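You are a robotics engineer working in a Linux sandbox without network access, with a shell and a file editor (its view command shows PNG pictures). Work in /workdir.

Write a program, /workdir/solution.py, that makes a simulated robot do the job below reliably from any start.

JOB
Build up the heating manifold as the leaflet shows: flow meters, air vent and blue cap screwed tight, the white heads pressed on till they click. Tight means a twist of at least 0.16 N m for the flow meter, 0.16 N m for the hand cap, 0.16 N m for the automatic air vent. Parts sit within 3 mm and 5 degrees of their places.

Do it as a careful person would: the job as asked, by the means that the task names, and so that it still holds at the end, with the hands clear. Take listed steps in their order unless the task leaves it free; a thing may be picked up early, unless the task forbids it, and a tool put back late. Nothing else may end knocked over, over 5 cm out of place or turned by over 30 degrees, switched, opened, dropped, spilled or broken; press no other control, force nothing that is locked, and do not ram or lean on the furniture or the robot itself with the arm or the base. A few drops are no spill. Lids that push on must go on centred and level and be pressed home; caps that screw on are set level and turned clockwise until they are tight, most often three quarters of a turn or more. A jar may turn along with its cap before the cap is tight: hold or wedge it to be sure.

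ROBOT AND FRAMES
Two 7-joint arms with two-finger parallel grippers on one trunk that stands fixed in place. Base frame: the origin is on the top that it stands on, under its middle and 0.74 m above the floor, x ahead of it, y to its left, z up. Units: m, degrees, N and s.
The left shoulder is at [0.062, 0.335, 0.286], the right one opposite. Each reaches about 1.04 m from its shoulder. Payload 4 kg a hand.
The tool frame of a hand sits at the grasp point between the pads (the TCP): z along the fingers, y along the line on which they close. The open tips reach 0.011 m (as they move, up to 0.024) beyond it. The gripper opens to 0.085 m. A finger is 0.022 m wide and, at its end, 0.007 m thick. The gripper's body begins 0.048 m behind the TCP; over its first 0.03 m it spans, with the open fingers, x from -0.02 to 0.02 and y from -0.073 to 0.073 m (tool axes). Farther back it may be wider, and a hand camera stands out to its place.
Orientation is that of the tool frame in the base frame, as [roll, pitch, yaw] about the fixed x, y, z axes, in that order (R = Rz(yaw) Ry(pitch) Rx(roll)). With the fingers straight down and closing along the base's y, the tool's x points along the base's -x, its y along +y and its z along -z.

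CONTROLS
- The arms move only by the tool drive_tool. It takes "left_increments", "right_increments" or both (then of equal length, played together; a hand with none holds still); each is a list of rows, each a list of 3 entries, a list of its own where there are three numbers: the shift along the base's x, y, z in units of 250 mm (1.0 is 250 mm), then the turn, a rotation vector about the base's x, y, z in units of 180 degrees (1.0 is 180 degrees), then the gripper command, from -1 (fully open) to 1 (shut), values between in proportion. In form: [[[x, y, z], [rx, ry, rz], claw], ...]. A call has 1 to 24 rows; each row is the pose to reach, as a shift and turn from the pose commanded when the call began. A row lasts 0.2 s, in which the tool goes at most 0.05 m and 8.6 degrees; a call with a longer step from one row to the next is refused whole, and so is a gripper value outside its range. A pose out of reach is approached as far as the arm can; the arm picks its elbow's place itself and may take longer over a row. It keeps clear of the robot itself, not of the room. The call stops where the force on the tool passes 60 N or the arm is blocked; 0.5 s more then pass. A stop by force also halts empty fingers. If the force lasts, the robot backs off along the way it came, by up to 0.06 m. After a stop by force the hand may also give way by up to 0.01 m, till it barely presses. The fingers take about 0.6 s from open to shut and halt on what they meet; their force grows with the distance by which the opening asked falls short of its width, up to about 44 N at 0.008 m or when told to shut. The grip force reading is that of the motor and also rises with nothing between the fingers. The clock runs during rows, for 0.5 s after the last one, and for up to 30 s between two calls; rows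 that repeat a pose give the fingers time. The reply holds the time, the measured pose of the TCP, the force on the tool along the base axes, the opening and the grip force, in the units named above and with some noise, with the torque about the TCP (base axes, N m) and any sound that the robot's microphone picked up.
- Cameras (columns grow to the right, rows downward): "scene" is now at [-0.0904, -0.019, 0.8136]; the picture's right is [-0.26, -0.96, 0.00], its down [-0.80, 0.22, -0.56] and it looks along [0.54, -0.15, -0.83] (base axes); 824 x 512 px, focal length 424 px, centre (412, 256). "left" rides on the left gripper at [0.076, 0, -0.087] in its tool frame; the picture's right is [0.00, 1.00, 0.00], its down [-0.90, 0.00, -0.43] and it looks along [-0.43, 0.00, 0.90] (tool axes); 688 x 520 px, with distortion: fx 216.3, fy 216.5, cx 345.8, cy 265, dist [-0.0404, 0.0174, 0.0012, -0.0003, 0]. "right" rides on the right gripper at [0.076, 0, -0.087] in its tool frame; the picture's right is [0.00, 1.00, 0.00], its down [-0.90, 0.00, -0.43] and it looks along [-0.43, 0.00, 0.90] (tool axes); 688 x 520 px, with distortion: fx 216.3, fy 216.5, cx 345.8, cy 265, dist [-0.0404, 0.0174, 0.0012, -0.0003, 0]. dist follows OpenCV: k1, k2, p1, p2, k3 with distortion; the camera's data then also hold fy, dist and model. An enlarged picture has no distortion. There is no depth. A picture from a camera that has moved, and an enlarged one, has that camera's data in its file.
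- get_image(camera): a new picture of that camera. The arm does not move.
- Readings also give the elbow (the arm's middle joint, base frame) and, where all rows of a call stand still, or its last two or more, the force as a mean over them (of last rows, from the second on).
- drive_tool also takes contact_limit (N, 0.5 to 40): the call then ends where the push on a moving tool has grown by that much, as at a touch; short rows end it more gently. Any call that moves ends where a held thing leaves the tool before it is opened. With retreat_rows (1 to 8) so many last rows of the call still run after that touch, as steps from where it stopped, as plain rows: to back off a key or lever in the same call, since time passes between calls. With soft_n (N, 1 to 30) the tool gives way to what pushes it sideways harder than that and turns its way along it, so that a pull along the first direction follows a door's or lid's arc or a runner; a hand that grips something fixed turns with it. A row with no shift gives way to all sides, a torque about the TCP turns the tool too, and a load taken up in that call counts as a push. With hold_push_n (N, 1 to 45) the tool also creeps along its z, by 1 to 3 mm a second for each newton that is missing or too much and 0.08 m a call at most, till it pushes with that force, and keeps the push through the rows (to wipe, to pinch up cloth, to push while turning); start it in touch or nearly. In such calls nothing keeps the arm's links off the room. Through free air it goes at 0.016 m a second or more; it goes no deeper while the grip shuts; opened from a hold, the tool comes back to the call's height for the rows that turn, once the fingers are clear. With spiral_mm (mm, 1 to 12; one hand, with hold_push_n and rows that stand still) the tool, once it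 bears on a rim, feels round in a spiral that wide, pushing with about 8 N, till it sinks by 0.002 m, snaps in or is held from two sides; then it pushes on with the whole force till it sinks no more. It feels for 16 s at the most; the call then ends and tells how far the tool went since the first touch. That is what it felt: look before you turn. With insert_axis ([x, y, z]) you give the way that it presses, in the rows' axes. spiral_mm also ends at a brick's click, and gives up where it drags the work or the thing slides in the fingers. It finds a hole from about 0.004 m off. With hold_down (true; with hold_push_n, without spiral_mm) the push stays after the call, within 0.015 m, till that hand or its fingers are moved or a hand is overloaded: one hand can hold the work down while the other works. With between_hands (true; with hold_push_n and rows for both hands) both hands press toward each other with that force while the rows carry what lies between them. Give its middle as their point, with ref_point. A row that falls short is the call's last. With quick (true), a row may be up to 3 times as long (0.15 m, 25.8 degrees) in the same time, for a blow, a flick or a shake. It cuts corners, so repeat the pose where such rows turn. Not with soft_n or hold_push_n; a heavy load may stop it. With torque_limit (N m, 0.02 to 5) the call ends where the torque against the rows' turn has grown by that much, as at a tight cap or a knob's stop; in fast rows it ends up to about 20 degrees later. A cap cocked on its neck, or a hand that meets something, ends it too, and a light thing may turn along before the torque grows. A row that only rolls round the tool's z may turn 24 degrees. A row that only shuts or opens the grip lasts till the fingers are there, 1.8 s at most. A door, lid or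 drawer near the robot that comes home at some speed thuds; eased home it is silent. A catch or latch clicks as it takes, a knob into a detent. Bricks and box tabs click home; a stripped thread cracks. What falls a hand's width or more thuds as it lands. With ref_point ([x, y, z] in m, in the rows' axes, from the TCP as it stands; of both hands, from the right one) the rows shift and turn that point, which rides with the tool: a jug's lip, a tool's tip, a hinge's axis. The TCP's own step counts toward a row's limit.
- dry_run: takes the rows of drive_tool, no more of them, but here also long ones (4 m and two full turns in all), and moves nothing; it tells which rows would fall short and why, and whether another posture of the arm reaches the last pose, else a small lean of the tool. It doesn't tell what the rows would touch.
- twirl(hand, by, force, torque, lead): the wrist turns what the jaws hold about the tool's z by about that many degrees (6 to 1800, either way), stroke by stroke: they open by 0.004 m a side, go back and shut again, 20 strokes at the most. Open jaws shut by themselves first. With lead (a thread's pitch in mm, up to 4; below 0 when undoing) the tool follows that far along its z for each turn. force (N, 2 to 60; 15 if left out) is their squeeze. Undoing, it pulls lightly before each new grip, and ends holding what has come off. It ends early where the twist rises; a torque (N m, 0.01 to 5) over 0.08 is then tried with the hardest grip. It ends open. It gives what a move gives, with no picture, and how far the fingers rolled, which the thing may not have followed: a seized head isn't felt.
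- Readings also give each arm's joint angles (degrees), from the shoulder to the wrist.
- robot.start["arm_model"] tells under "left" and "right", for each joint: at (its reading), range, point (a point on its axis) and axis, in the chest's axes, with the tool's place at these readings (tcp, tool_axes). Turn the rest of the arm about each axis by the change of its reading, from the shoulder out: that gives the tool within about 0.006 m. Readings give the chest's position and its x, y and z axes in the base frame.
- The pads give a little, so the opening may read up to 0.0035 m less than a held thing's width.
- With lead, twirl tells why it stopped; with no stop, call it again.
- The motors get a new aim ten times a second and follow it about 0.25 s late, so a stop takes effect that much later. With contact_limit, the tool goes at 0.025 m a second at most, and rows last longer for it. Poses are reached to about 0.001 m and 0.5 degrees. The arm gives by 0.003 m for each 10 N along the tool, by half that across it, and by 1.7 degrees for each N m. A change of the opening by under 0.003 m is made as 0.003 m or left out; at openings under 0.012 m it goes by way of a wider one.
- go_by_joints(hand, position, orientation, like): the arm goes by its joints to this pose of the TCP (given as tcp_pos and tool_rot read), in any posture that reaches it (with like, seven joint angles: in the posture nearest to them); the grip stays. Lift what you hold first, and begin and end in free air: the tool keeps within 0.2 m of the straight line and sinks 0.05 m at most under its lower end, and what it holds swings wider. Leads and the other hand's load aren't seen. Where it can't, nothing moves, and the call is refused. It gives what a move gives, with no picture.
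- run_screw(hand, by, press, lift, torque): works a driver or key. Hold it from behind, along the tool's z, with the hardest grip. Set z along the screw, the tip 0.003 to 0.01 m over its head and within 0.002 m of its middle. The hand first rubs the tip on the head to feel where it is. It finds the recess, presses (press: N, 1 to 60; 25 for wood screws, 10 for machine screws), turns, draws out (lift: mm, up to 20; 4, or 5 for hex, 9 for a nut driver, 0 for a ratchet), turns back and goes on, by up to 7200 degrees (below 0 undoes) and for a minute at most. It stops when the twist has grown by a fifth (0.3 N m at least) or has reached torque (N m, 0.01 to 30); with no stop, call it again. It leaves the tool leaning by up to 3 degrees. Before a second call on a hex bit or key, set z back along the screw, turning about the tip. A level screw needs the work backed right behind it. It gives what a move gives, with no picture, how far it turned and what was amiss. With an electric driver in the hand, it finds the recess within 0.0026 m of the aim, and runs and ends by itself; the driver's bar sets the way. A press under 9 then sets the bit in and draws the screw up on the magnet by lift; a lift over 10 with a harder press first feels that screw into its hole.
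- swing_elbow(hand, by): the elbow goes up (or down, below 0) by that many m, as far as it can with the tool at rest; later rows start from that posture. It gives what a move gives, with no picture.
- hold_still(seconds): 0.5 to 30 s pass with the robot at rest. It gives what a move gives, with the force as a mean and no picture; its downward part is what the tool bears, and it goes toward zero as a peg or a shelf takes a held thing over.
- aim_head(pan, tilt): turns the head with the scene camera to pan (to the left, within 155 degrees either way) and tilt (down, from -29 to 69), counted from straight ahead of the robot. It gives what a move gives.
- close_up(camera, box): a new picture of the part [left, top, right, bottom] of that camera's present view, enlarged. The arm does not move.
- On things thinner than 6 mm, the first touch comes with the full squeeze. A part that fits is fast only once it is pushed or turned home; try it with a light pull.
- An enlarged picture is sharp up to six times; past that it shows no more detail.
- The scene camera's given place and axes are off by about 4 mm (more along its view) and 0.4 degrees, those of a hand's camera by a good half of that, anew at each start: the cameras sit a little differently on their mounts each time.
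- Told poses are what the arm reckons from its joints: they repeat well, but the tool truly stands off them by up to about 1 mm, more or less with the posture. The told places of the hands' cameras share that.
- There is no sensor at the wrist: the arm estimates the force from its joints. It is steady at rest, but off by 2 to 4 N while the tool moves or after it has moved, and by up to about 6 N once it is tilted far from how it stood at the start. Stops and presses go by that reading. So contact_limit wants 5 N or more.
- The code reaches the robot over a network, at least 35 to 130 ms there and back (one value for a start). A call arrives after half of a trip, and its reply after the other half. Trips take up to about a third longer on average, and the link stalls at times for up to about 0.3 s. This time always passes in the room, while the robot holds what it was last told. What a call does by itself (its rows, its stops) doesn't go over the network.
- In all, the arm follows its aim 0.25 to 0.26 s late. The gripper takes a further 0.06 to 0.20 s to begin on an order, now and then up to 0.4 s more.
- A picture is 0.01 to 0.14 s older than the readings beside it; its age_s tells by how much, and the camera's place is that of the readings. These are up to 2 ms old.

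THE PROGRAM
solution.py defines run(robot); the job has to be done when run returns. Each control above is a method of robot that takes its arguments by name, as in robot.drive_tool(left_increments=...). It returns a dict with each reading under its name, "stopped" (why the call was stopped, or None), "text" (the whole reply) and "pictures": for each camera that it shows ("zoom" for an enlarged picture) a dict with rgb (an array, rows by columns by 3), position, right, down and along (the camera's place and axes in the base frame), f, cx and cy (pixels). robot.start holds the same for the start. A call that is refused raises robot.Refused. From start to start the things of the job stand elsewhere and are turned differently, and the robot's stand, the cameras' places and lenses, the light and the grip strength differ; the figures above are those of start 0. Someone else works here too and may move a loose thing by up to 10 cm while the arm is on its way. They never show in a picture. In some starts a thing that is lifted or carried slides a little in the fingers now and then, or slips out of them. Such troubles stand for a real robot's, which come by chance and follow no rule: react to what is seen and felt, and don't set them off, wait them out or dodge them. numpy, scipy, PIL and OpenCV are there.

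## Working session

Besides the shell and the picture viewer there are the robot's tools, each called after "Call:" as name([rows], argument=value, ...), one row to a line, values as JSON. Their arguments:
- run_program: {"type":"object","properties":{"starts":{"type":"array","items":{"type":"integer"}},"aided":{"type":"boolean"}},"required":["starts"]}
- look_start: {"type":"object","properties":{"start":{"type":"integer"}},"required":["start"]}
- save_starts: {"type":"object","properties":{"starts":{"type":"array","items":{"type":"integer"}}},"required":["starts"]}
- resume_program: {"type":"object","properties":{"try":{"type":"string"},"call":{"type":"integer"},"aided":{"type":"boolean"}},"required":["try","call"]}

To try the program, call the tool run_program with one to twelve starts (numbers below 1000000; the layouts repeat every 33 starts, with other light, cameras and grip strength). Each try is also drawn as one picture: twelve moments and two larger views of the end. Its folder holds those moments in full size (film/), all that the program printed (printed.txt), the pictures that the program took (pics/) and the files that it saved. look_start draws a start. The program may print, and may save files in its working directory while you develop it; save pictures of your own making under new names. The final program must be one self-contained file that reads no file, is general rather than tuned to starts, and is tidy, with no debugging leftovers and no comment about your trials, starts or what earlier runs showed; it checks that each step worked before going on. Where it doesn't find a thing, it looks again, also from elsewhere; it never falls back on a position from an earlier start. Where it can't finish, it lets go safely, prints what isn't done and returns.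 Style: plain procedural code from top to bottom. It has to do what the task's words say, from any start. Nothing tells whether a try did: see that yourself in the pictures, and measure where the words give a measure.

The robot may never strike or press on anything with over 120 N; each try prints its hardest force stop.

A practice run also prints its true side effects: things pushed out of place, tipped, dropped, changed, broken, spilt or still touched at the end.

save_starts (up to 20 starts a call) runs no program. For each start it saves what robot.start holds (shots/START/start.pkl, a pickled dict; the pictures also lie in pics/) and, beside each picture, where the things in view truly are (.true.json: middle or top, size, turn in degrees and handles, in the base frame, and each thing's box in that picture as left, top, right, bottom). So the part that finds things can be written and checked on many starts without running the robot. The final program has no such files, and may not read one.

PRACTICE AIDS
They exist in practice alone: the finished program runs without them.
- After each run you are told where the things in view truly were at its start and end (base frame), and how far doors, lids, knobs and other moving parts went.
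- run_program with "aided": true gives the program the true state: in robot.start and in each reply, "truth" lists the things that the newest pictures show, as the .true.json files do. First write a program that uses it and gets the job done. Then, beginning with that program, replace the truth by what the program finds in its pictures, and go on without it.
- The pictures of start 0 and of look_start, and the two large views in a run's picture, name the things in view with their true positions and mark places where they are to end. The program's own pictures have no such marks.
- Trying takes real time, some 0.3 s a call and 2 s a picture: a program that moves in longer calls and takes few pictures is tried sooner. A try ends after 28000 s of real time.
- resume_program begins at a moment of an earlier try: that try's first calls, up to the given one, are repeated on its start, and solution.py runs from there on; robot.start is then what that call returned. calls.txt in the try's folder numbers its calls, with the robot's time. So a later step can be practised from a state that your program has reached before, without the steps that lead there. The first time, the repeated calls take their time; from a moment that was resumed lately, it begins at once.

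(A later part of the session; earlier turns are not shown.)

```bash
cd /workdir && cat src/m1_model.py
```

```text
"""Builds up the heating manifold with the right arm, in the order of the leaflet.

Lengths are in metres and angles in degrees, unless a table says otherwise.
A part is a dict: its kind, the middle of its base and its axis from base to top.
"""
import cv2
import numpy as np
from scipy.ndimage import gaussian_filter, map_coordinates
from scipy.optimize import least_squares
from scipy.spatial.transform import Rotation

MM = 0.001
X, Y, Z = np.eye(3)

WOOD, WHITE, GREY, BLACK, BRASS, RED, BLUE, HOLLOW = range(8)

# Per kind, in mm: its stack of cylinders (from, to, radius, colour), the band that the pads may hold,
# the height of the finger tips in a grip from above, and the tilts at which it can rest on the bench.
KINDS = {
    "seat bush": dict(stack=[(0, 17, 8, BLACK)], band=(0, 17, 8), tips=9, rests=(0, 90)),
    "flow meter": dict(stack=[(0, 18, 14.8, BRASS), (18, 39, 8, WHITE), (39, 41.5, 8, RED), (41.5, 54, 8, WHITE)],
                       band=(0, 18, 14.8), tips=3, rests=(0, 101, 180)),
    "lock ring": dict(stack=[(0, 12, 13.5, RED)], hole=8.6, band=(0, 12, 13.5), tips=2.5, rests=(0, 90)),
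    "air vent": dict(stack=[(0, 17, 14.8, BRASS), (17, 50, 17, BRASS), (50, 52, 15, BRASS), (52, 60, 5, BLACK)],
                     band=(18, 49, 17), tips=26, rests=(0, 90)),
    "valve insert": dict(stack=[(0, 17, 8, BRASS), (17, 22, 2.2, WHITE)], band=(0, 17, 8), tips=9, rests=(0, 90, 139)),
    "hand cap": dict(stack=[(0, 0, 11, HOLLOW), (0, 28, 15.7, BLUE)], band=(0, 28, 15.7), tips=10, rests=(0, 90, 180)),
    "actuator head": dict(stack=[(0, 0, 12, HOLLOW), (0, 3, 19, WHITE), (3, 9, 19, GREY), (9, 45, 19, WHITE),
                                 (45, 48, 17, WHITE), (48, 48, 10, GREY)], band=(0, 44, 19), tips=22, rests=(0, 90, 180)),
    "thermometer": dict(stack=[(0, 19, 4, GREY), (19, 31, 20, GREY), (31, 31, 18, WHITE)],
                        band=(19, 31, 20), tips=16, rests=(0, 50, 90, 180)),
    # pieces of the manifold
    "valve": dict(stack=[(0, 15, 12.5, BRASS), (15, 36, 17, BRASS)]),
    "port": dict(stack=[(-18, -7.5, 13.4, BRASS), (-7.5, 0, 11, BRASS), (0, 0, 8, BLACK)]),
    "small port": dict(stack=[(-18, 0, 8.9, BRASS)]),
    "red handle": dict(stack=[(-19, 19, 7, RED)]),
    "blue handle": dict(stack=[(-19, 19, 7, BLUE)]),
}

# The leaflet's steps: what goes on which port. A fitted part's base stands so many mm above the port's rim.
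STEPS = [(kind, bar, number) for kind, bar, numbers in (
    ("seat bush", "red", (1, 2, 3)), ("flow meter", "red", (1, 2, 3)), ("lock ring", "red", (1, 2, 3)),
    ("air vent", "red", (4,)), ("valve insert", "blue", (1, 2, 3)), ("hand cap", "blue", (2,)),
    ("actuator head", "blue", (1, 3)), ("thermometer", "blue", (4,))) for number in numbers]
SEAT = {"seat bush": -17, "flow meter": -7, "lock ring": 11, "air vent": -7, "valve insert": -17.5,
        "hand cap": -7, "actuator head": -7, "thermometer": -17.5}

# The manifold's frame: origin on the bench between the second ports, x along the bars, y toward the red bar.
PITCH = 0.058
BAR_Y = {"red": 0.040, "blue": -0.040}
PORT_TOP = {"red": 0.106, "blue": 0.080}
MANIFOLD_BOXES = [  # in mm: x from, to, y from, to, z from, to
    (-120, 135, -78, 78, 0, 12),  # base board
    (-86, 134, -56, -24, 0, 60), (-86, 134, 24, 56, 0, 86),  # bars
    (-106, -92, -59, -21, 58, 77), (-106, -92, 21, 59, 84, 103),  # valve handles
]

# The bench's frame: origin at the corner between its right edge and its edge at the wall, x toward the wall.
BENCH_LENGTH = 0.643
BENCH_BOXES = [
    (20, 300, -600, 1500, -100, 1500),  # wall
    (-98, -47, 119, 169, 0, 18),  # wooden block
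    (-538, -110, 358, 900, 60, 76),  # deck under the leaflet
    (-527, -490, 369, 900, 0, 60), (-157, -118, 369, 900, 0, 60),  # its legs
]
LEAFLET = (-538, -114, (360, 76), (510, 334))  # x from, to, then y and z of its lower and upper edge

S = {}  # the robot, its last readings and what is known of the bench


class Failed(Exception):
    """A step did not work out."""


# ---------------------------------------------------------------- geometry

def unit(v):
    v = np.asarray(v, float)
    return v / np.linalg.norm(v, axis=-1, keepdims=True)


def turn(axis, angle):
    """Rotation matrices about one axis, for one angle or an array of them."""
    k = np.array([[0, -axis[2], axis[1]], [axis[2], 0, -axis[0]], [-axis[1], axis[0], 0]])
    a = np.radians(angle)[..., None, None]
    return np.eye(3) + np.sin(a) * k + (1 - np.cos(a)) * (k @ k)


def angle_between(a, b):
    return float(np.degrees(np.arccos(np.clip(np.dot(a, b), -1, 1))))


def tool_axes(closing, along):
    return np.stack([np.cross(closing, along), closing, along], -1)


def downward(heading):
    """The tool straight down, with its camera on the side of that heading."""
    return turn(Z, heading) @ np.diag([1.0, -1.0, -1.0])


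def to_base(frame, points):
    """frame is "manifold" or "bench"."""
    origin, yaw = S[frame]
    return origin + np.asarray(points) @ turn(Z, yaw).T


def from_base(frame, points):
    origin, yaw = S[frame]
    return (np.asarray(points) - origin) @ turn(Z, yaw)


def port(bar, number):
    """The middle of a port's upper rim; number 1 is next to the valve handle."""
    return to_base("manifold", [(number - 2) * PITCH, BAR_Y[bar], PORT_TOP[bar]])


def make_part(kind, base, axis=Z):
    return dict(kind=kind, base=np.array(base, float), axis=unit(axis))


def height_of(kind):
    return KINDS[kind]["stack"][-1][1] * MM


def middle(part):
    return part["base"] + part["axis"] * height_of(part["kind"]) / 2


def depth_below_base(kind, up_along_axis):
    """How far a part reaches under its base point, given the upward share of its axis."""
    across = np.sqrt(max(0.0, 1 - up_along_axis ** 2))
    return max(r * across - h * up_along_axis for *ends, r, _ in KINDS[kind]["stack"] for h in ends) * MM


def floor_height(xy):
    """The top that a part rests on there: the bench, the manifold's board or the block."""
    for frame, (x0, x1, y0, y1, _, top) in (("manifold", MANIFOLD_BOXES[0]), ("bench", BENCH_BOXES[1])):
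        x, y, _ = from_base(frame, [xy[0], xy[1], 0]) / MM
        if x0 < x < x1 and y0 < y < y1:
            return top * MM
    return 0.0


def resting(kind, xy, tilt, heading, floor=0.0):
    """The part at rest, with its middle over xy."""
    t, h = np.radians([tilt, heading])
    axis = np.array([np.sin(t) * np.cos(h), np.sin(t) * np.sin(h), np.cos(t)])
    base = np.array([xy[0], xy[1], 0.0]) - axis * height_of(kind) / 2
    base[2] = floor + depth_below_base(kind, axis[2])
    return make_part(kind, base, axis)


def across_axis(axis):
    """Two directions at right angles to the axis and to each other; the first is level."""
    x, y, z = axis
    level = np.hypot(x, y)
    u, v = (-y / level, x / level) if level > 1e-6 else (0.0, 1.0)
    return np.array([[u, v, 0], [-z * v, z * u, x * v - y * u]])


def part_points(part):
    """Points on the rims of a part's cylinders."""
    u, v = across_axis(part["axis"])
    t = np.radians(np.arange(0, 360, 30))[:, None]
    ring = np.cos(t) * u + np.sin(t) * v
    return np.vstack([part["base"] + (h * part["axis"] + r * ring) * MM
                      for *ends, r, _ in KINDS[part["kind"]]["stack"] for h in ends])


# ---------------------------------------------------------------- arm and gripper

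def learn_arm(start):
    model, chest = start["arm_model"]["right"], np.array(start["chest position"])
    S["arm"] = dict(at=np.array(model["at"]), axis=unit(model["axis"]), point=np.array(model["point"]) + chest,
                    tcp=np.array(model["tcp"]) + chest, axes=np.array(model["tool_axes"]).T,
                    range=np.array(model["range"]))


def forward(joints):
    """Tool places, tool axes, joint places and joint axes for rows of joint angles."""
    arm, joints = S["arm"], np.atleast_2d(joints)
    rot, shift, places, axes = np.tile(np.eye(3), (len(joints), 1, 1)), 0.0, [], []
    for j in range(7):
        places.append(rot @ arm["point"][j] + shift)
        axes.append(rot @ arm["axis"][j])
        rot = rot @ turn(arm["axis"][j], joints[:, j] - arm["at"][j])
        shift = places[-1] - rot @ arm["point"][j]
    return rot @ arm["tcp"] + shift, rot @ arm["axes"], np.stack(places, 1), np.stack(axes, 1)


def inverse(places, rots):
    """Elbow-up joint angles for tool poses, and the room left to the nearest limit (below 0: out of reach)."""
    arm, places, rots = S["arm"], np.atleast_2d(places), np.reshape(rots, (-1, 3, 3))
    joints = np.tile([0, 35, 0, 85, 0, 60, 0.0], (len(places), 1))
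    wrist = places - 0.31 * rots[:, :, 2] - arm["point"][1]
    joints[:, 0] = np.degrees(np.arctan2(wrist[:, 1], wrist[:, 0]))
    free = [0, 1, 3, 4, 5]
    for _ in range(22):
        p, r, points, axes = forward(joints)
        error = np.hstack([places - p, 0.3 * (rots[:, :, 2] - r[:, :, 2])])
        jac = np.concatenate([np.cross(axes, p[:, None] - points), 0.3 * np.cross(axes, r[:, None, :, 2])], 2)[:, free]
        step = np.linalg.solve(jac @ jac.transpose(0, 2, 1) + 1e-4 * np.eye(5), jac @ error[..., None])[..., 0]
        joints[:, free] += np.clip(np.degrees(step), -20, 20)
    _, r, _, axes = forward(joints)
    joints[:, 6] = np.degrees(np.arctan2(np.sum(np.cross(r[:, :, 0], rots[:, :, 0]) * axes[:, 6], 1),
                                         np.sum(r[:, :, 0] * rots[:, :, 0], 1)))
    room = np.minimum(joints - arm["range"][:, 0], arm["range"][:, 1] - joints).min(1)
    room = np.minimum(room, np.minimum(joints[:, 3] - 15, joints[:, 5] - 5))  # keep off the stretched postures
    return joints, np.where(np.linalg.norm(error, axis=1) < MM, room, -99)


def tip_reach(opening):
    """How far the finger tips stand beyond the TCP."""
    return np.sqrt(0.057 ** 2 - (opening / 2 - 0.006) ** 2) - 0.0328


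def grid(xs, ys, zs, radius):
    return [(x, y, z, radius) for x in xs for y in ys for z in zs]


def hand_spheres(opening):
    """The gripper as spheres in the tool frame: rows of x, y, z and radius."""
    half, tip = opening / 2 / MM, tip_reach(opening) / MM
    knuckle = np.array([half + 25.5, tip - 51])
    heel = np.array([np.interp(half, [0, 10, 19, 30], [54.5, 58.5, 60, 62]), np.interp(half, [0, 19, 43], [-63, -73, -86])])
    finger = grid([-11, -4, 4, 11], [half, half + 7.5], [tip, tip - 7, tip - 16, tip - 27, tip - 38], 0)
    finger += grid([-6.5, 6.5], [half + 14], [tip - 7, tip - 18, tip - 29], 0)
    finger += grid([-7, 7], [half + 14], [tip - 42], 6) + grid([-11, 0, 11], [half + 3], [tip - 48], 6)
    for share in (0, 0.5, 1):
        y, z = knuckle + share * (heel - knuckle)
        finger += grid([-8, 0, 8], [y], [z], 7)
    body = grid([-10, 10], [-30, -15, 0, 15, 30], [-59], 11) + grid([-12, 12], [-25, 0, 25], [-88], 24)
    body += grid([0], [0], [-112, -135, -160, -190, -220, -250, -280], 42)
    body += grid([-42], [-6, 6], [-95, -111], 16) + grid([55, 80], [0], [-98, -110], 19)
    body += grid([35, 60], [-28, 0, 28], [-154], 25)
    finger = np.array(finger)
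    return np.vstack([finger, finger * [1, -1, 1, 1], body]) * MM


# ---------------------------------------------------------------- clearances

def boxes_distance(x, y, z, boxes):
    distance = np.full(x.shape, np.inf, x.dtype)
    for x0, x1, y0, y1, z0, z1 in boxes:
        a, b, c = np.maximum(x0 - x, x - x1), np.maximum(y0 - y, y - y1), np.maximum(z0 - z, z - z1)
        outside = np.sqrt(np.maximum(a, 0) ** 2 + np.maximum(b, 0) ** 2 + np.maximum(c, 0) ** 2)
        distance = np.minimum(distance, outside + np.minimum(np.maximum(np.maximum(a, b), c), 0))
    return distance


def cylinder_distance(points, base, axis, low, high, radius):
    offset = points - base
    along = offset @ axis
    out = np.sqrt(np.maximum(np.sum(offset ** 2, -1) - along ** 2, 0)) - radius
    over = np.maximum(low - along, along - high)
    return np.hypot(np.maximum(out, 0), np.maximum(over, 0)) + np.minimum(np.maximum(out, over), 0)


def fixture_distance(points):
    """Distance of points from the manifold, the leaflet, the block, the wall, the arm's own foot and the trunk."""
    x, y, z = np.ascontiguousarray(from_base("bench", points).T / MM, np.float32)
    near, far, foot, top = LEAFLET
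    run, rise = unit(np.subtract(top, foot))
    leaflet = np.max([(z - foot[1]) * run - (y - foot[0]) * rise, near - x, x - far, z - top[1], foot[1] - z], 0)
    distance = np.minimum(leaflet, boxes_distance(x, y, z, BENCH_BOXES))
    x, y, z = np.ascontiguousarray(from_base("manifold", points).T / MM, np.float32)
    distance = np.minimum(distance, boxes_distance(x, y, z, MANIFOLD_BOXES))
    beside_port = x - np.clip(np.round(x * MM / PITCH), -1, 2) * PITCH / MM
    for bar in BAR_Y:
        out, over = np.hypot(beside_port, y - BAR_Y[bar] / MM) - 13.5, z - PORT_TOP[bar] / MM
        distance = np.minimum(distance, np.hypot(np.maximum(out, 0), np.maximum(over, 0)) + np.minimum(np.maximum(out, over), 0))
    from_foot = cylinder_distance(points, S["arm"]["point"][1] * [1, 1, 0], Z, 0, 0.3, 0.1)
    return np.min([distance * MM, from_foot, np.hypot(points[:, 0] + 0.05, points[:, 1]) - 0.07], 0)


def free_distance(points, parts):
    """Distance of points from the fixtures and from those parts; the bench's top is not counted."""
    distance = fixture_distance(points)
    for part in parts:
        near = np.flatnonzero(np.abs(points - middle(part)).max(1) < 0.09)
        for low, high, radius, _ in KINDS[part["kind"]]["stack"]:
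            found = cylinder_distance(points[near], part["base"], part["axis"], low * MM, high * MM, radius * MM)
            distance[near] = np.minimum(distance[near], found)
    return distance


def clearance(places, rots, spheres, parts, bench_allowance=0.0):
    """For each tool pose, the narrowest gap between the spheres and the surroundings.

    The spheres are on the large side; after many failures they are taken as a few mm smaller.
    """
    points = np.reshape(places, (-1, 1, 3)) + spheres[:, :3] @ np.reshape(rots, (-1, 3, 3)).transpose(0, 2, 1)
    distance = free_distance(points.reshape(-1, 3), parts).reshape(points.shape[:2])
    is_pad = spheres[:, 3] == 0
    distance = np.minimum(distance, points[..., 2] + bench_allowance * is_pad)
    return (distance - spheres[:, 3] + np.minimum(0.35 * spheres[:, 3], S["daring"])).min(1)


def forearm_clearance(joints):
    places = forward(joints)[2]
    share = np.linspace(0, 1, 5)[:, None]
    points = places[:, 3, None] * (1 - share) + places[:, 5, None] * share
    distance = np.minimum(fixture_distance(points.reshape(-1, 3)), points[..., 2].ravel())
    return distance.reshape(len(places), -1).min(1) - 0.06


def seated(kind, bar, number):
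    return make_part(kind, port(bar, number) + SEAT[kind] * MM * Z)


def steps_left():
    return [step for step in STEPS if step not in S["done"]]


def fitted_parts():
    """The parts fitted so far, but for the bushes, which vanish in their ports."""
    return [seated(*step) for step in STEPS if step in S["done"] and step[0] != "seat bush"]


def valves():
    along = turn(Z, S["manifold"][1]) @ X
    return [make_part("valve", to_base("manifold", [-0.122, BAR_Y[bar], PORT_TOP[bar] - 0.036]), along) for bar in BAR_Y]


def others(*parts):
    """All that stands in the way, but for the fixtures and for those parts."""
    return [p for p in S["loose"] if not any(p is part for part in parts)] + fitted_parts() + valves()
```

```bash
cd /workdir && cat src/m5_parts.py
```

```text
# ---------------------------------------------------------------- colours

# Lightness, redness and yellowness (differences of log RGB) relative to the bench's wood, and their spreads.
SHADES = [
    (WOOD, (0.0, 0.0, 0.0), (0.2, 0.025, 0.025)),
    (WOOD, (-0.45, 0.05, 0.01), (0.28, 0.06, 0.04)),
    (WHITE, (0.22, -0.13, -0.11), (0.22, 0.035, 0.03)),
    (GREY, (-0.25, -0.10, -0.09), (0.2, 0.04, 0.035)),
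    (BLACK, (-0.92, -0.07, -0.1), (0.25, 0.05, 0.05)),
    (BRASS, (-0.4, 0.11, 0.48), (0.35, 0.09, 0.11)),
    (BRASS, (0.1, 0.0, 0.25), (0.35, 0.06, 0.09)),
    (RED, (-0.65, 0.75, -0.03), (0.3, 0.2, 0.06)),
    (BLUE, (-0.5, -0.5, -0.62), (0.35, 0.13, 0.13)),
]
# How well a colour that is seen (columns) agrees with the one that is expected (rows).
# The last column weighs how much lighter the pixel is than its surroundings.
AGREEMENT = np.array([
    [0, 0, 0, 0, 0, 0, 0, 0],
    [-0.6, 1, 0.8, -0.3, -0.6, -0.3, -1, 0.8],
    [-0.5, 0.8, 1, 0.3, -0.6, -0.6, -1, -1.5],
    [-0.6, -1, 0.2, 0.6, -0.8, -0.8, -0.8, -2],
    [-0.7, 0, -0.2, -0.2, 1, -0.6, -1, 0],
    [-0.6, -0.3, -0.3, -0.3, -0.6, 1, -1, 0],
    [-0.8, -0.6, -0.4, -0.2, -1, -1, 1, 0],
    [0.3, 0.6, 0.8, 0.8, -0.6, -0.6, 0.8, -2.5],
], np.float32)


def shades_of(picture):
    red, green, blue = cv2.split(np.log(cv2.GaussianBlur(picture["rgb"].astype(np.float32), (0, 0), 0.8) + 10))
    return cv2.merge([(red + green + blue) / 3, red - green, green - blue])


def learn_wood(picture, mask):
    """Takes the usual shade of the marked pixels for that of the bench's wood."""
    S["wood"] = np.median(shades_of(picture)[mask], 0)


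def read_colours(picture, wood=None):
    """Adds to the picture how likely each colour is at each pixel. wood marks pixels that are mostly bare wood."""
    shades = shades_of(picture)
    samples = np.zeros((0, 3)) if wood is None else shades[wood][::7]
    samples = samples[np.abs(samples - S["wood"])[:, 1:].max(1) < 0.06]
    shades -= np.median(samples, 0) if len(samples) > 300 else S["wood"]
    chances = np.zeros((HOLLOW,) + shades.shape[:2], np.float32)
    for colour, mean, spread in SHADES:
        square = sum(((shades[..., i] - mean[i]) / spread[i]) ** 2 for i in range(3))
        chances[colour] += 1 / (float(np.prod(spread)) * (1 + square / 7) ** 5)
    picture["chances"], picture["shades"] = chances / chances.sum(0), shades
    return picture


def sharp_edges(shades, scale):
    """Edges that are sharper than a shadow's, as complex numbers: strength up to 1, twice the normal's angle."""
    def slopes(blur):
        smooth = cv2.GaussianBlur(shades * np.float32([1, 2.5, 2.5]), (0, 0), blur)
        gx, gy = cv2.Sobel(smooth, -1, 1, 0) / 8, cv2.Sobel(smooth, -1, 0, 1) / 8
        return np.sum((gx + 1j * gy) ** 2, -1), np.sqrt(np.sum(gx ** 2 + gy ** 2, -1))

    blur = max(0.5, 0.25 * scale)
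    (direction, fine), (_, coarse) = slopes(blur), slopes(3 * blur + 1)
    step = np.maximum(fine - coarse, 0) * (2.5 * blur + 2)
    return direction / (np.abs(direction) + 1e-9) * step / (step + 0.08)


# ---------------------------------------------------------------- drawing what is expected

CIRCLE = np.array([(np.cos(t), np.sin(t)) for t in np.radians(np.arange(0, 360, 15))])


def outline(pixels):
    return cv2.convexHull(np.round(np.clip(pixels, -30000, 30000) * 16).astype(np.int32))


def fill(canvas, pixels, value):
    cv2.fillConvexPoly(canvas, outline(pixels), value, shift=4)


def fill_hull(canvas, picture, points, value):
    points = points[(points - picture["place"]) @ picture["axes"][:, 2] > 0.02]
    if len(points):
        fill(canvas, project(picture, points), value)


def draw_part(canvas, picture, part):
    """Paints the colours that a part should show in that picture."""
    stack = KINDS[part["kind"]]["stack"]
    sizes = np.array(stack)[:, :3] * MM
    circle = CIRCLE @ across_axis(part["axis"])
    centres = part["base"] + sizes[:, :2, None, None] * part["axis"]
    pixels = project(picture, centres + sizes[:, 2, None, None, None] * circle)
    eye = (picture["place"] - part["base"]) @ part["axis"]
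    below = [i for i in range(len(stack)) if sizes[i, 1] <= eye]
    above = [i for i in range(len(stack)) if sizes[i, 0] >= eye]
    level = [i for i in range(len(stack)) if sizes[i, 0] < eye < sizes[i, 1]]
    for i in below + above[::-1] + level:
        fill(canvas, pixels[i].reshape(-1, 2), stack[i][3])
    if "hole" in KINDS[part["kind"]]:
        ends = project(picture, centres[0] + KINDS[part["kind"]]["hole"] * MM * circle).astype(np.float32)
        area, through = cv2.intersectConvexConvex(cv2.convexHull(ends[0]), cv2.convexHull(ends[1]))
        if area > 1:
            fill(canvas, through, WOOD)


def box_points(frame, box, margin=0):
    x0, x1, y0, y1, z0, z1 = np.array(box) + margin * np.array([-1, 1, -1, 1, 0, 1])
    return to_base(frame, np.array(grid(np.linspace(x0, x1, 7), np.linspace(y0, y1, 7), [z0, z1], 0))[:, :3] * MM)


def hand_mask(picture):
    """Marks the pixels that the fingers hide."""
    canvas = np.zeros(picture["rgb"].shape[:2], np.uint8)
    spheres, (place, rot) = hand_spheres(picture["opening"]), picture["tool"]
    for side in (1, -1):
        own = spheres[(spheres[:, 1] * side >= 0) & (spheres[:, 3] < 0.01)]
        for piece in (own[own[:, 2] > -0.035], own[own[:, 3] > 0]):
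            points = piece[:, None, :3] + (piece[:, None, 3:] + 0.0015) * np.array([X, -X, Y, -Y, Z, -Z])
            fill_hull(canvas, picture, place + points.reshape(-1, 3) @ rot.T, 1)
    return canvas > 0


def bench_mask(picture):
    """Marks the pixels that show the open bench, where loose parts can be told from the rest."""
    canvas = np.zeros(picture["rgb"].shape[:2], np.uint8)
    fill_hull(canvas, picture, box_points("bench", (-BENCH_LENGTH / MM, 0, 0, 480, 0, 0), -2), 1)
    near, far, foot, top = LEAFLET
    leaflet = np.array([(x, *edge) for x in (near, far) for edge in np.linspace(foot, top, 7)]) * MM
    hole = np.reshape(BENCH_BOXES[1], (3, 2)).mean(1)[:2]
    shapes = [box_points("bench", box, 2) for box in BENCH_BOXES[2:] + [(*np.repeat(hole, 2) + [-5, 5, -5, 5], 16, 16)]]
    shapes += [box_points("manifold", box, 3) for box in MANIFOLD_BOXES[1:]] + [to_base("bench", leaflet)]
    collar = 0.016 * CIRCLE @ [X, Y]
    shapes += [np.vstack([port(bar, n) + collar, port(bar, n) + collar - 0.022 * Z]) for bar in BAR_Y for n in (1, 2, 3, 4)]
    for part in fitted_parts() + valves() + ([in_base(S["held"], *picture["tool"])] if S["held"] else []):
        shapes.append(middle(part) + 1.15 * (part_points(part) - middle(part)))
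    for points in shapes:
        fill_hull(canvas, picture, points, 0)
    return (canvas > 0) & ~hand_mask(picture)


def cut_out(picture, shown, centre, radius):
    """The piece of a picture around a point, ready for scoring; None if hardly anything is shown there."""
    depth = (centre - picture["place"]) @ picture["axes"][:, 2]
    if depth < 0.04:
        return None
    scale = float(picture["f"] / depth * MM)
    aside = np.linalg.norm(centre - picture["place"]) / depth
    pixel, half = project(picture, centre), radius / MM * scale * aside
    (left, top), (right, bottom) = np.clip([pixel - half, pixel + half], 0, shown.shape[::-1]).astype(int)
    shown = shown[top:bottom, left:right]
    if shown.sum() < 60 * scale ** 2:
        return None
    shades = picture["shades"][top:bottom, left:right]
    lighter = np.clip(shades[..., 0] - cv2.GaussianBlur(shades[..., 0], (0, 0), 4 * scale), -0.3, 0.3)
    seen = np.concatenate([picture["chances"][:, top:bottom, left:right], lighter[None]]) * shown
    return dict(place=picture["place"], axes=picture["axes"], f=picture["f"], centre=picture["centre"] - (left, top),
                shown=shown, inner=cv2.erode(np.uint8(shown), np.ones((3, 3)), borderValue=0) > 0, scale=scale,
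                rewards=np.tensordot(AGREEMENT, seen, 1) / scale ** 2, edges=sharp_edges(shades, scale),
                index=np.arange(shown.size).reshape(shown.shape))


def drawn(view, parts):
    canvas = np.zeros(view["shown"].shape, np.uint8)
    for part in parts:
        draw_part(canvas, view, part)
    return canvas


def evidence(view, parts):
    """In mm2, the area that agrees with those parts less that which does not, and all the area of them that is shown.
    In mm, the length of their outline that lies on sharp edges, and all the length that is shown."""
    canvas = drawn(view, parts)
    sharp = length = 0.0
    for contour in cv2.findContours(canvas, cv2.RETR_LIST, cv2.CHAIN_APPROX_NONE)[0]:
        x, y = contour[:, 0].T
        around = np.arange(len(x))
        tangent = (x + 1j * y).take(around + 3, mode="wrap") - (x + 1j * y).take(around - 3, mode="wrap")
        counted = view["inner"][y, x]
        sharp -= np.sum((view["edges"][y, x] * np.exp(-2j * np.angle(tangent))).real[counted])
        length += counted.sum()
    agreeing = view["rewards"].take(canvas * np.intp(canvas.size) + view["index"]).sum()
    area = np.count_nonzero(canvas * view["shown"]) / view["scale"] ** 2
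    return np.array([agreeing, area, sharp / view["scale"], length / view["scale"]])


def score(views, *parts):
    return sum(evidence(view, parts) @ (1, 0, 6, -2) for view in views)


def agreement(views, parts):
    """How well the colours agree with those parts, and how sharp their outline is: 1 at best."""
    agreeing, area, sharp, length = sum(evidence(view, parts) for view in views)
    return agreeing / max(area, 1), sharp / max(length, 1)


def shown_share(view, part):
    """The share of a part that the view shows."""
    canvas = np.zeros(view["shown"].shape, np.uint8)
    pixels = project(view, part_points(part))
    fill(canvas, pixels, 1)
    return np.count_nonzero(canvas * view["shown"]) / (cv2.contourArea(outline(pixels)) / 256)


def climb(rate, start, steps, finest=0.125):
    """Hill climbing along each entry in turn, with shrinking steps. Returns the best entries and their rate."""
    best, top, size = np.array(start, float), rate(np.array(start, float)), 1.0
    while size >= finest:
        before = top
        for step in np.diag(steps)[np.array(steps) != 0] * size:
            for tried in (best + step, best - step):
                value = rate(tried)
                if value > top:
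                    best, top = tried, value
                    break
        size /= 2 if top == before else 1
    return best, top


# ---------------------------------------------------------------- finding the loose parts

BLOB_KINDS = {(BLACK,): ["seat bush"], (BRASS,): ["flow meter", "air vent", "valve insert"], (RED,): ["lock ring"],
              (BLUE,): ["hand cap"], (WHITE, GREY): ["actuator head", "thermometer"]}


def blobs(picture, colours, shown, height, least):
    """The middles, at that height, of the patches of those colours that cover at least so many mm2."""
    mask = ((picture["chances"][list(colours)].sum(0) > 0.4) & shown).astype(np.uint8)
    if BLACK in colours:  # unlike a shadow, a black part is darker than what lies around it
        size = int(0.026 * picture["f"] / (picture["place"][2] - height))
        mask &= cv2.morphologyEx(picture["shades"][..., 0], cv2.MORPH_BLACKHAT, np.ones((size, size), np.uint8)) > 0.3
    _, _, stats, middles = cv2.connectedComponentsWithStats(cv2.morphologyEx(mask, cv2.MORPH_OPEN, np.ones((2, 2))))
    points = unproject(picture, middles[1:], height)
    scale = picture["f"] / ((points - picture["place"]) @ picture["axes"][:, 2]) * MM
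    return points[stats[1:, cv2.CC_STAT_AREA] > least * scale ** 2]


def guesses_at(picture, seed, kinds):
    """For each of the kinds and each way of resting, the part that fits the picture best near the seed."""
    view = cut_out(picture, picture["bench"], seed, 0.062)
    if view is None:
        return []
    shrink = min(1.0, 0.9 / view["scale"])
    reach = int(24 * view["scale"] * shrink)
    rewards = [cv2.resize(r, None, fx=shrink, fy=shrink, interpolation=cv2.INTER_AREA) / shrink ** 2 for r in view["rewards"]]
    small = dict(view, f=view["f"] * shrink, centre=(view["centre"] + 0.5) * shrink - 0.5, shown=rewards[0])
    rewards = [np.pad(r, reach) for r in rewards]
    guesses = []
    for kind in kinds:
        for tilt in KINDS[kind]["rests"]:
            found = []
            for heading in np.arange(0, 360, 15.0) if tilt % 180 else [0.0]:
                part = resting(kind, seed, tilt, heading, floor_height(seed))
                canvas = drawn(small, [part])
                table = sum((cv2.matchTemplate(rewards[c], np.float32(canvas == c), cv2.TM_CCORR) for c in np.unique(canvas)[1:]),
                            np.zeros((2 * reach + 1,) * 2, np.float32))
                covers_seed = np.zeros(table.shape, np.uint8)
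                fill(covers_seed, reach + project(small, seed) - project(small, part_points(part)), 1)
                _, value, _, peak = cv2.minMaxLoc(table, covers_seed)
                place = unproject(small, project(small, middle(part)) + peak - reach, middle(part)[2])
                area = np.count_nonzero(canvas) / (view["scale"] * shrink) ** 2
                found.append(dict(kind=kind, tilt=tilt, pose=np.r_[place[:2], heading], score=value, is_filled=value > 0.5 * area))
            guesses.append(max(found, key=lambda g: g["score"]))
            opposite = [g for g in found if abs((g["pose"][2] - guesses[-1]["pose"][2]) % 360 - 180) < 20]
            guesses += [max(opposite, key=lambda g: g["score"])] if opposite else []
    best = max(guesses, key=lambda g: (g["is_filled"], g["score"]))["score"]
    return [g for g in guesses if g["score"] > max(0.75 * best, 40)]


def fit_guess(pictures, guess):
    """The part of that guess, fitted to the pictures, with its score and how well it matches them; or None."""
    kind, tilt, floor = guess["kind"], guess["tilt"], floor_height(guess["pose"])

    def posed(pose):
        return resting(kind, pose, tilt, pose[2], floor)

    views = [cut_out(picture, picture["bench"], middle(posed(guess["pose"])), 0.042) for picture in pictures]
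    views = [view for view in views if view is not None]
    if not any(shown_share(view, posed(guess["pose"])) > 0.55 for view in views):
        return None
    pose, value = climb(lambda pose: score(views, posed(pose)), guess["pose"], [0.0016, 0.0016, 6 if tilt % 180 else 0], 0.06)
    colours, sharp = agreement(views, [posed(pose)])
    likely = 1.05 if guess.get("known") else 1.0 if tilt in KINDS[kind]["rests"][:2] else 0.93
    return dict(posed(pose), score=value * likely, match=(colours + sharp) / 2) if colours > 0.3 and sharp > 0.33 else None


def overlap(a, b):
    """Whether two parts would have to reach well into each other."""
    if np.linalg.norm(middle(a) - middle(b)) > 0.06:
        return False
    for one, other in ((a, b), (b, a)):
        core = middle(one) + 0.7 * (np.vstack([part_points(one), middle(one)]) - middle(one))
        if any(cylinder_distance(core, other["base"], other["axis"], low * MM, high * MM, radius * MM).min() < 0
               for low, high, radius, _ in KINDS[other["kind"]]["stack"]):
            return True
    return False


def is_shown(picture, part):
    """Whether the part lies wholly within the picture, and little of it is hidden."""
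    view, pixels = cut_out(picture, picture["bench"], middle(part), 0.042), project(picture, part_points(part))
    return view is not None and shown_share(view, part) > 0.7 and (0 < pixels).all() and (pixels < picture["bench"].shape[::-1]).all()


def as_guess(part):
    tilt = min(KINDS[part["kind"]]["rests"], key=lambda rest: abs(rest - angle_between(part["axis"], Z)))
    return dict(kind=part["kind"], tilt=tilt, pose=np.r_[middle(part)[:2], np.degrees(np.arctan2(*part["axis"][1::-1]))], known=True)


def new_guesses(pictures):
    guesses, distinct = [], []
    for picture in pictures:
        for colours, kinds in BLOB_KINDS.items():
            for seed in blobs(picture, colours, picture["bench"], 0.015, 250 if WHITE in colours else 60):
                guesses += guesses_at(picture, seed, kinds)
    for g in sorted(guesses, key=lambda g: -g["score"]):
        if not any((g["kind"], g["tilt"]) == (d["kind"], d["tilt"]) and np.linalg.norm(g["pose"][:2] - d["pose"][:2]) < 0.006
                   and abs((g["pose"][2] - d["pose"][2] + 180) % 360 - 180) < 35 for d in distinct):
            distinct.append(g)
    return distinct


def renew_parts(pictures):
    """Finds the loose parts in the pictures; they replace those that were known where the pictures show the bench."""
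    for picture in pictures:
        picture["bench"] = bench_mask(picture)
        read_colours(picture, picture["bench"])
    parts = [part for part in S["loose"] if not any(is_shown(picture, part) for picture in pictures)]
    guesses = new_guesses(pictures) + [as_guess(part) for part in S["loose"] if not any(part is kept for kept in parts)]
    for part in sorted(filter(None, (fit_guess(pictures, guess) for guess in guesses)), key=lambda p: -p["score"]):
        if not any(overlap(part, other) for other in parts):
            parts.append(part)
    wanted, S["loose"] = [kind for kind, _, _ in steps_left()], []
    for part in sorted(parts, key=lambda p: -p.get("match", 1)):  # a poor match beyond the leaflet's number is a shadow
        if part.get("match", 1) > 0.55 or wanted.count(part["kind"]) > sum(p["kind"] == part["kind"] for p in S["loose"]):
            S["loose"].append(part)
```

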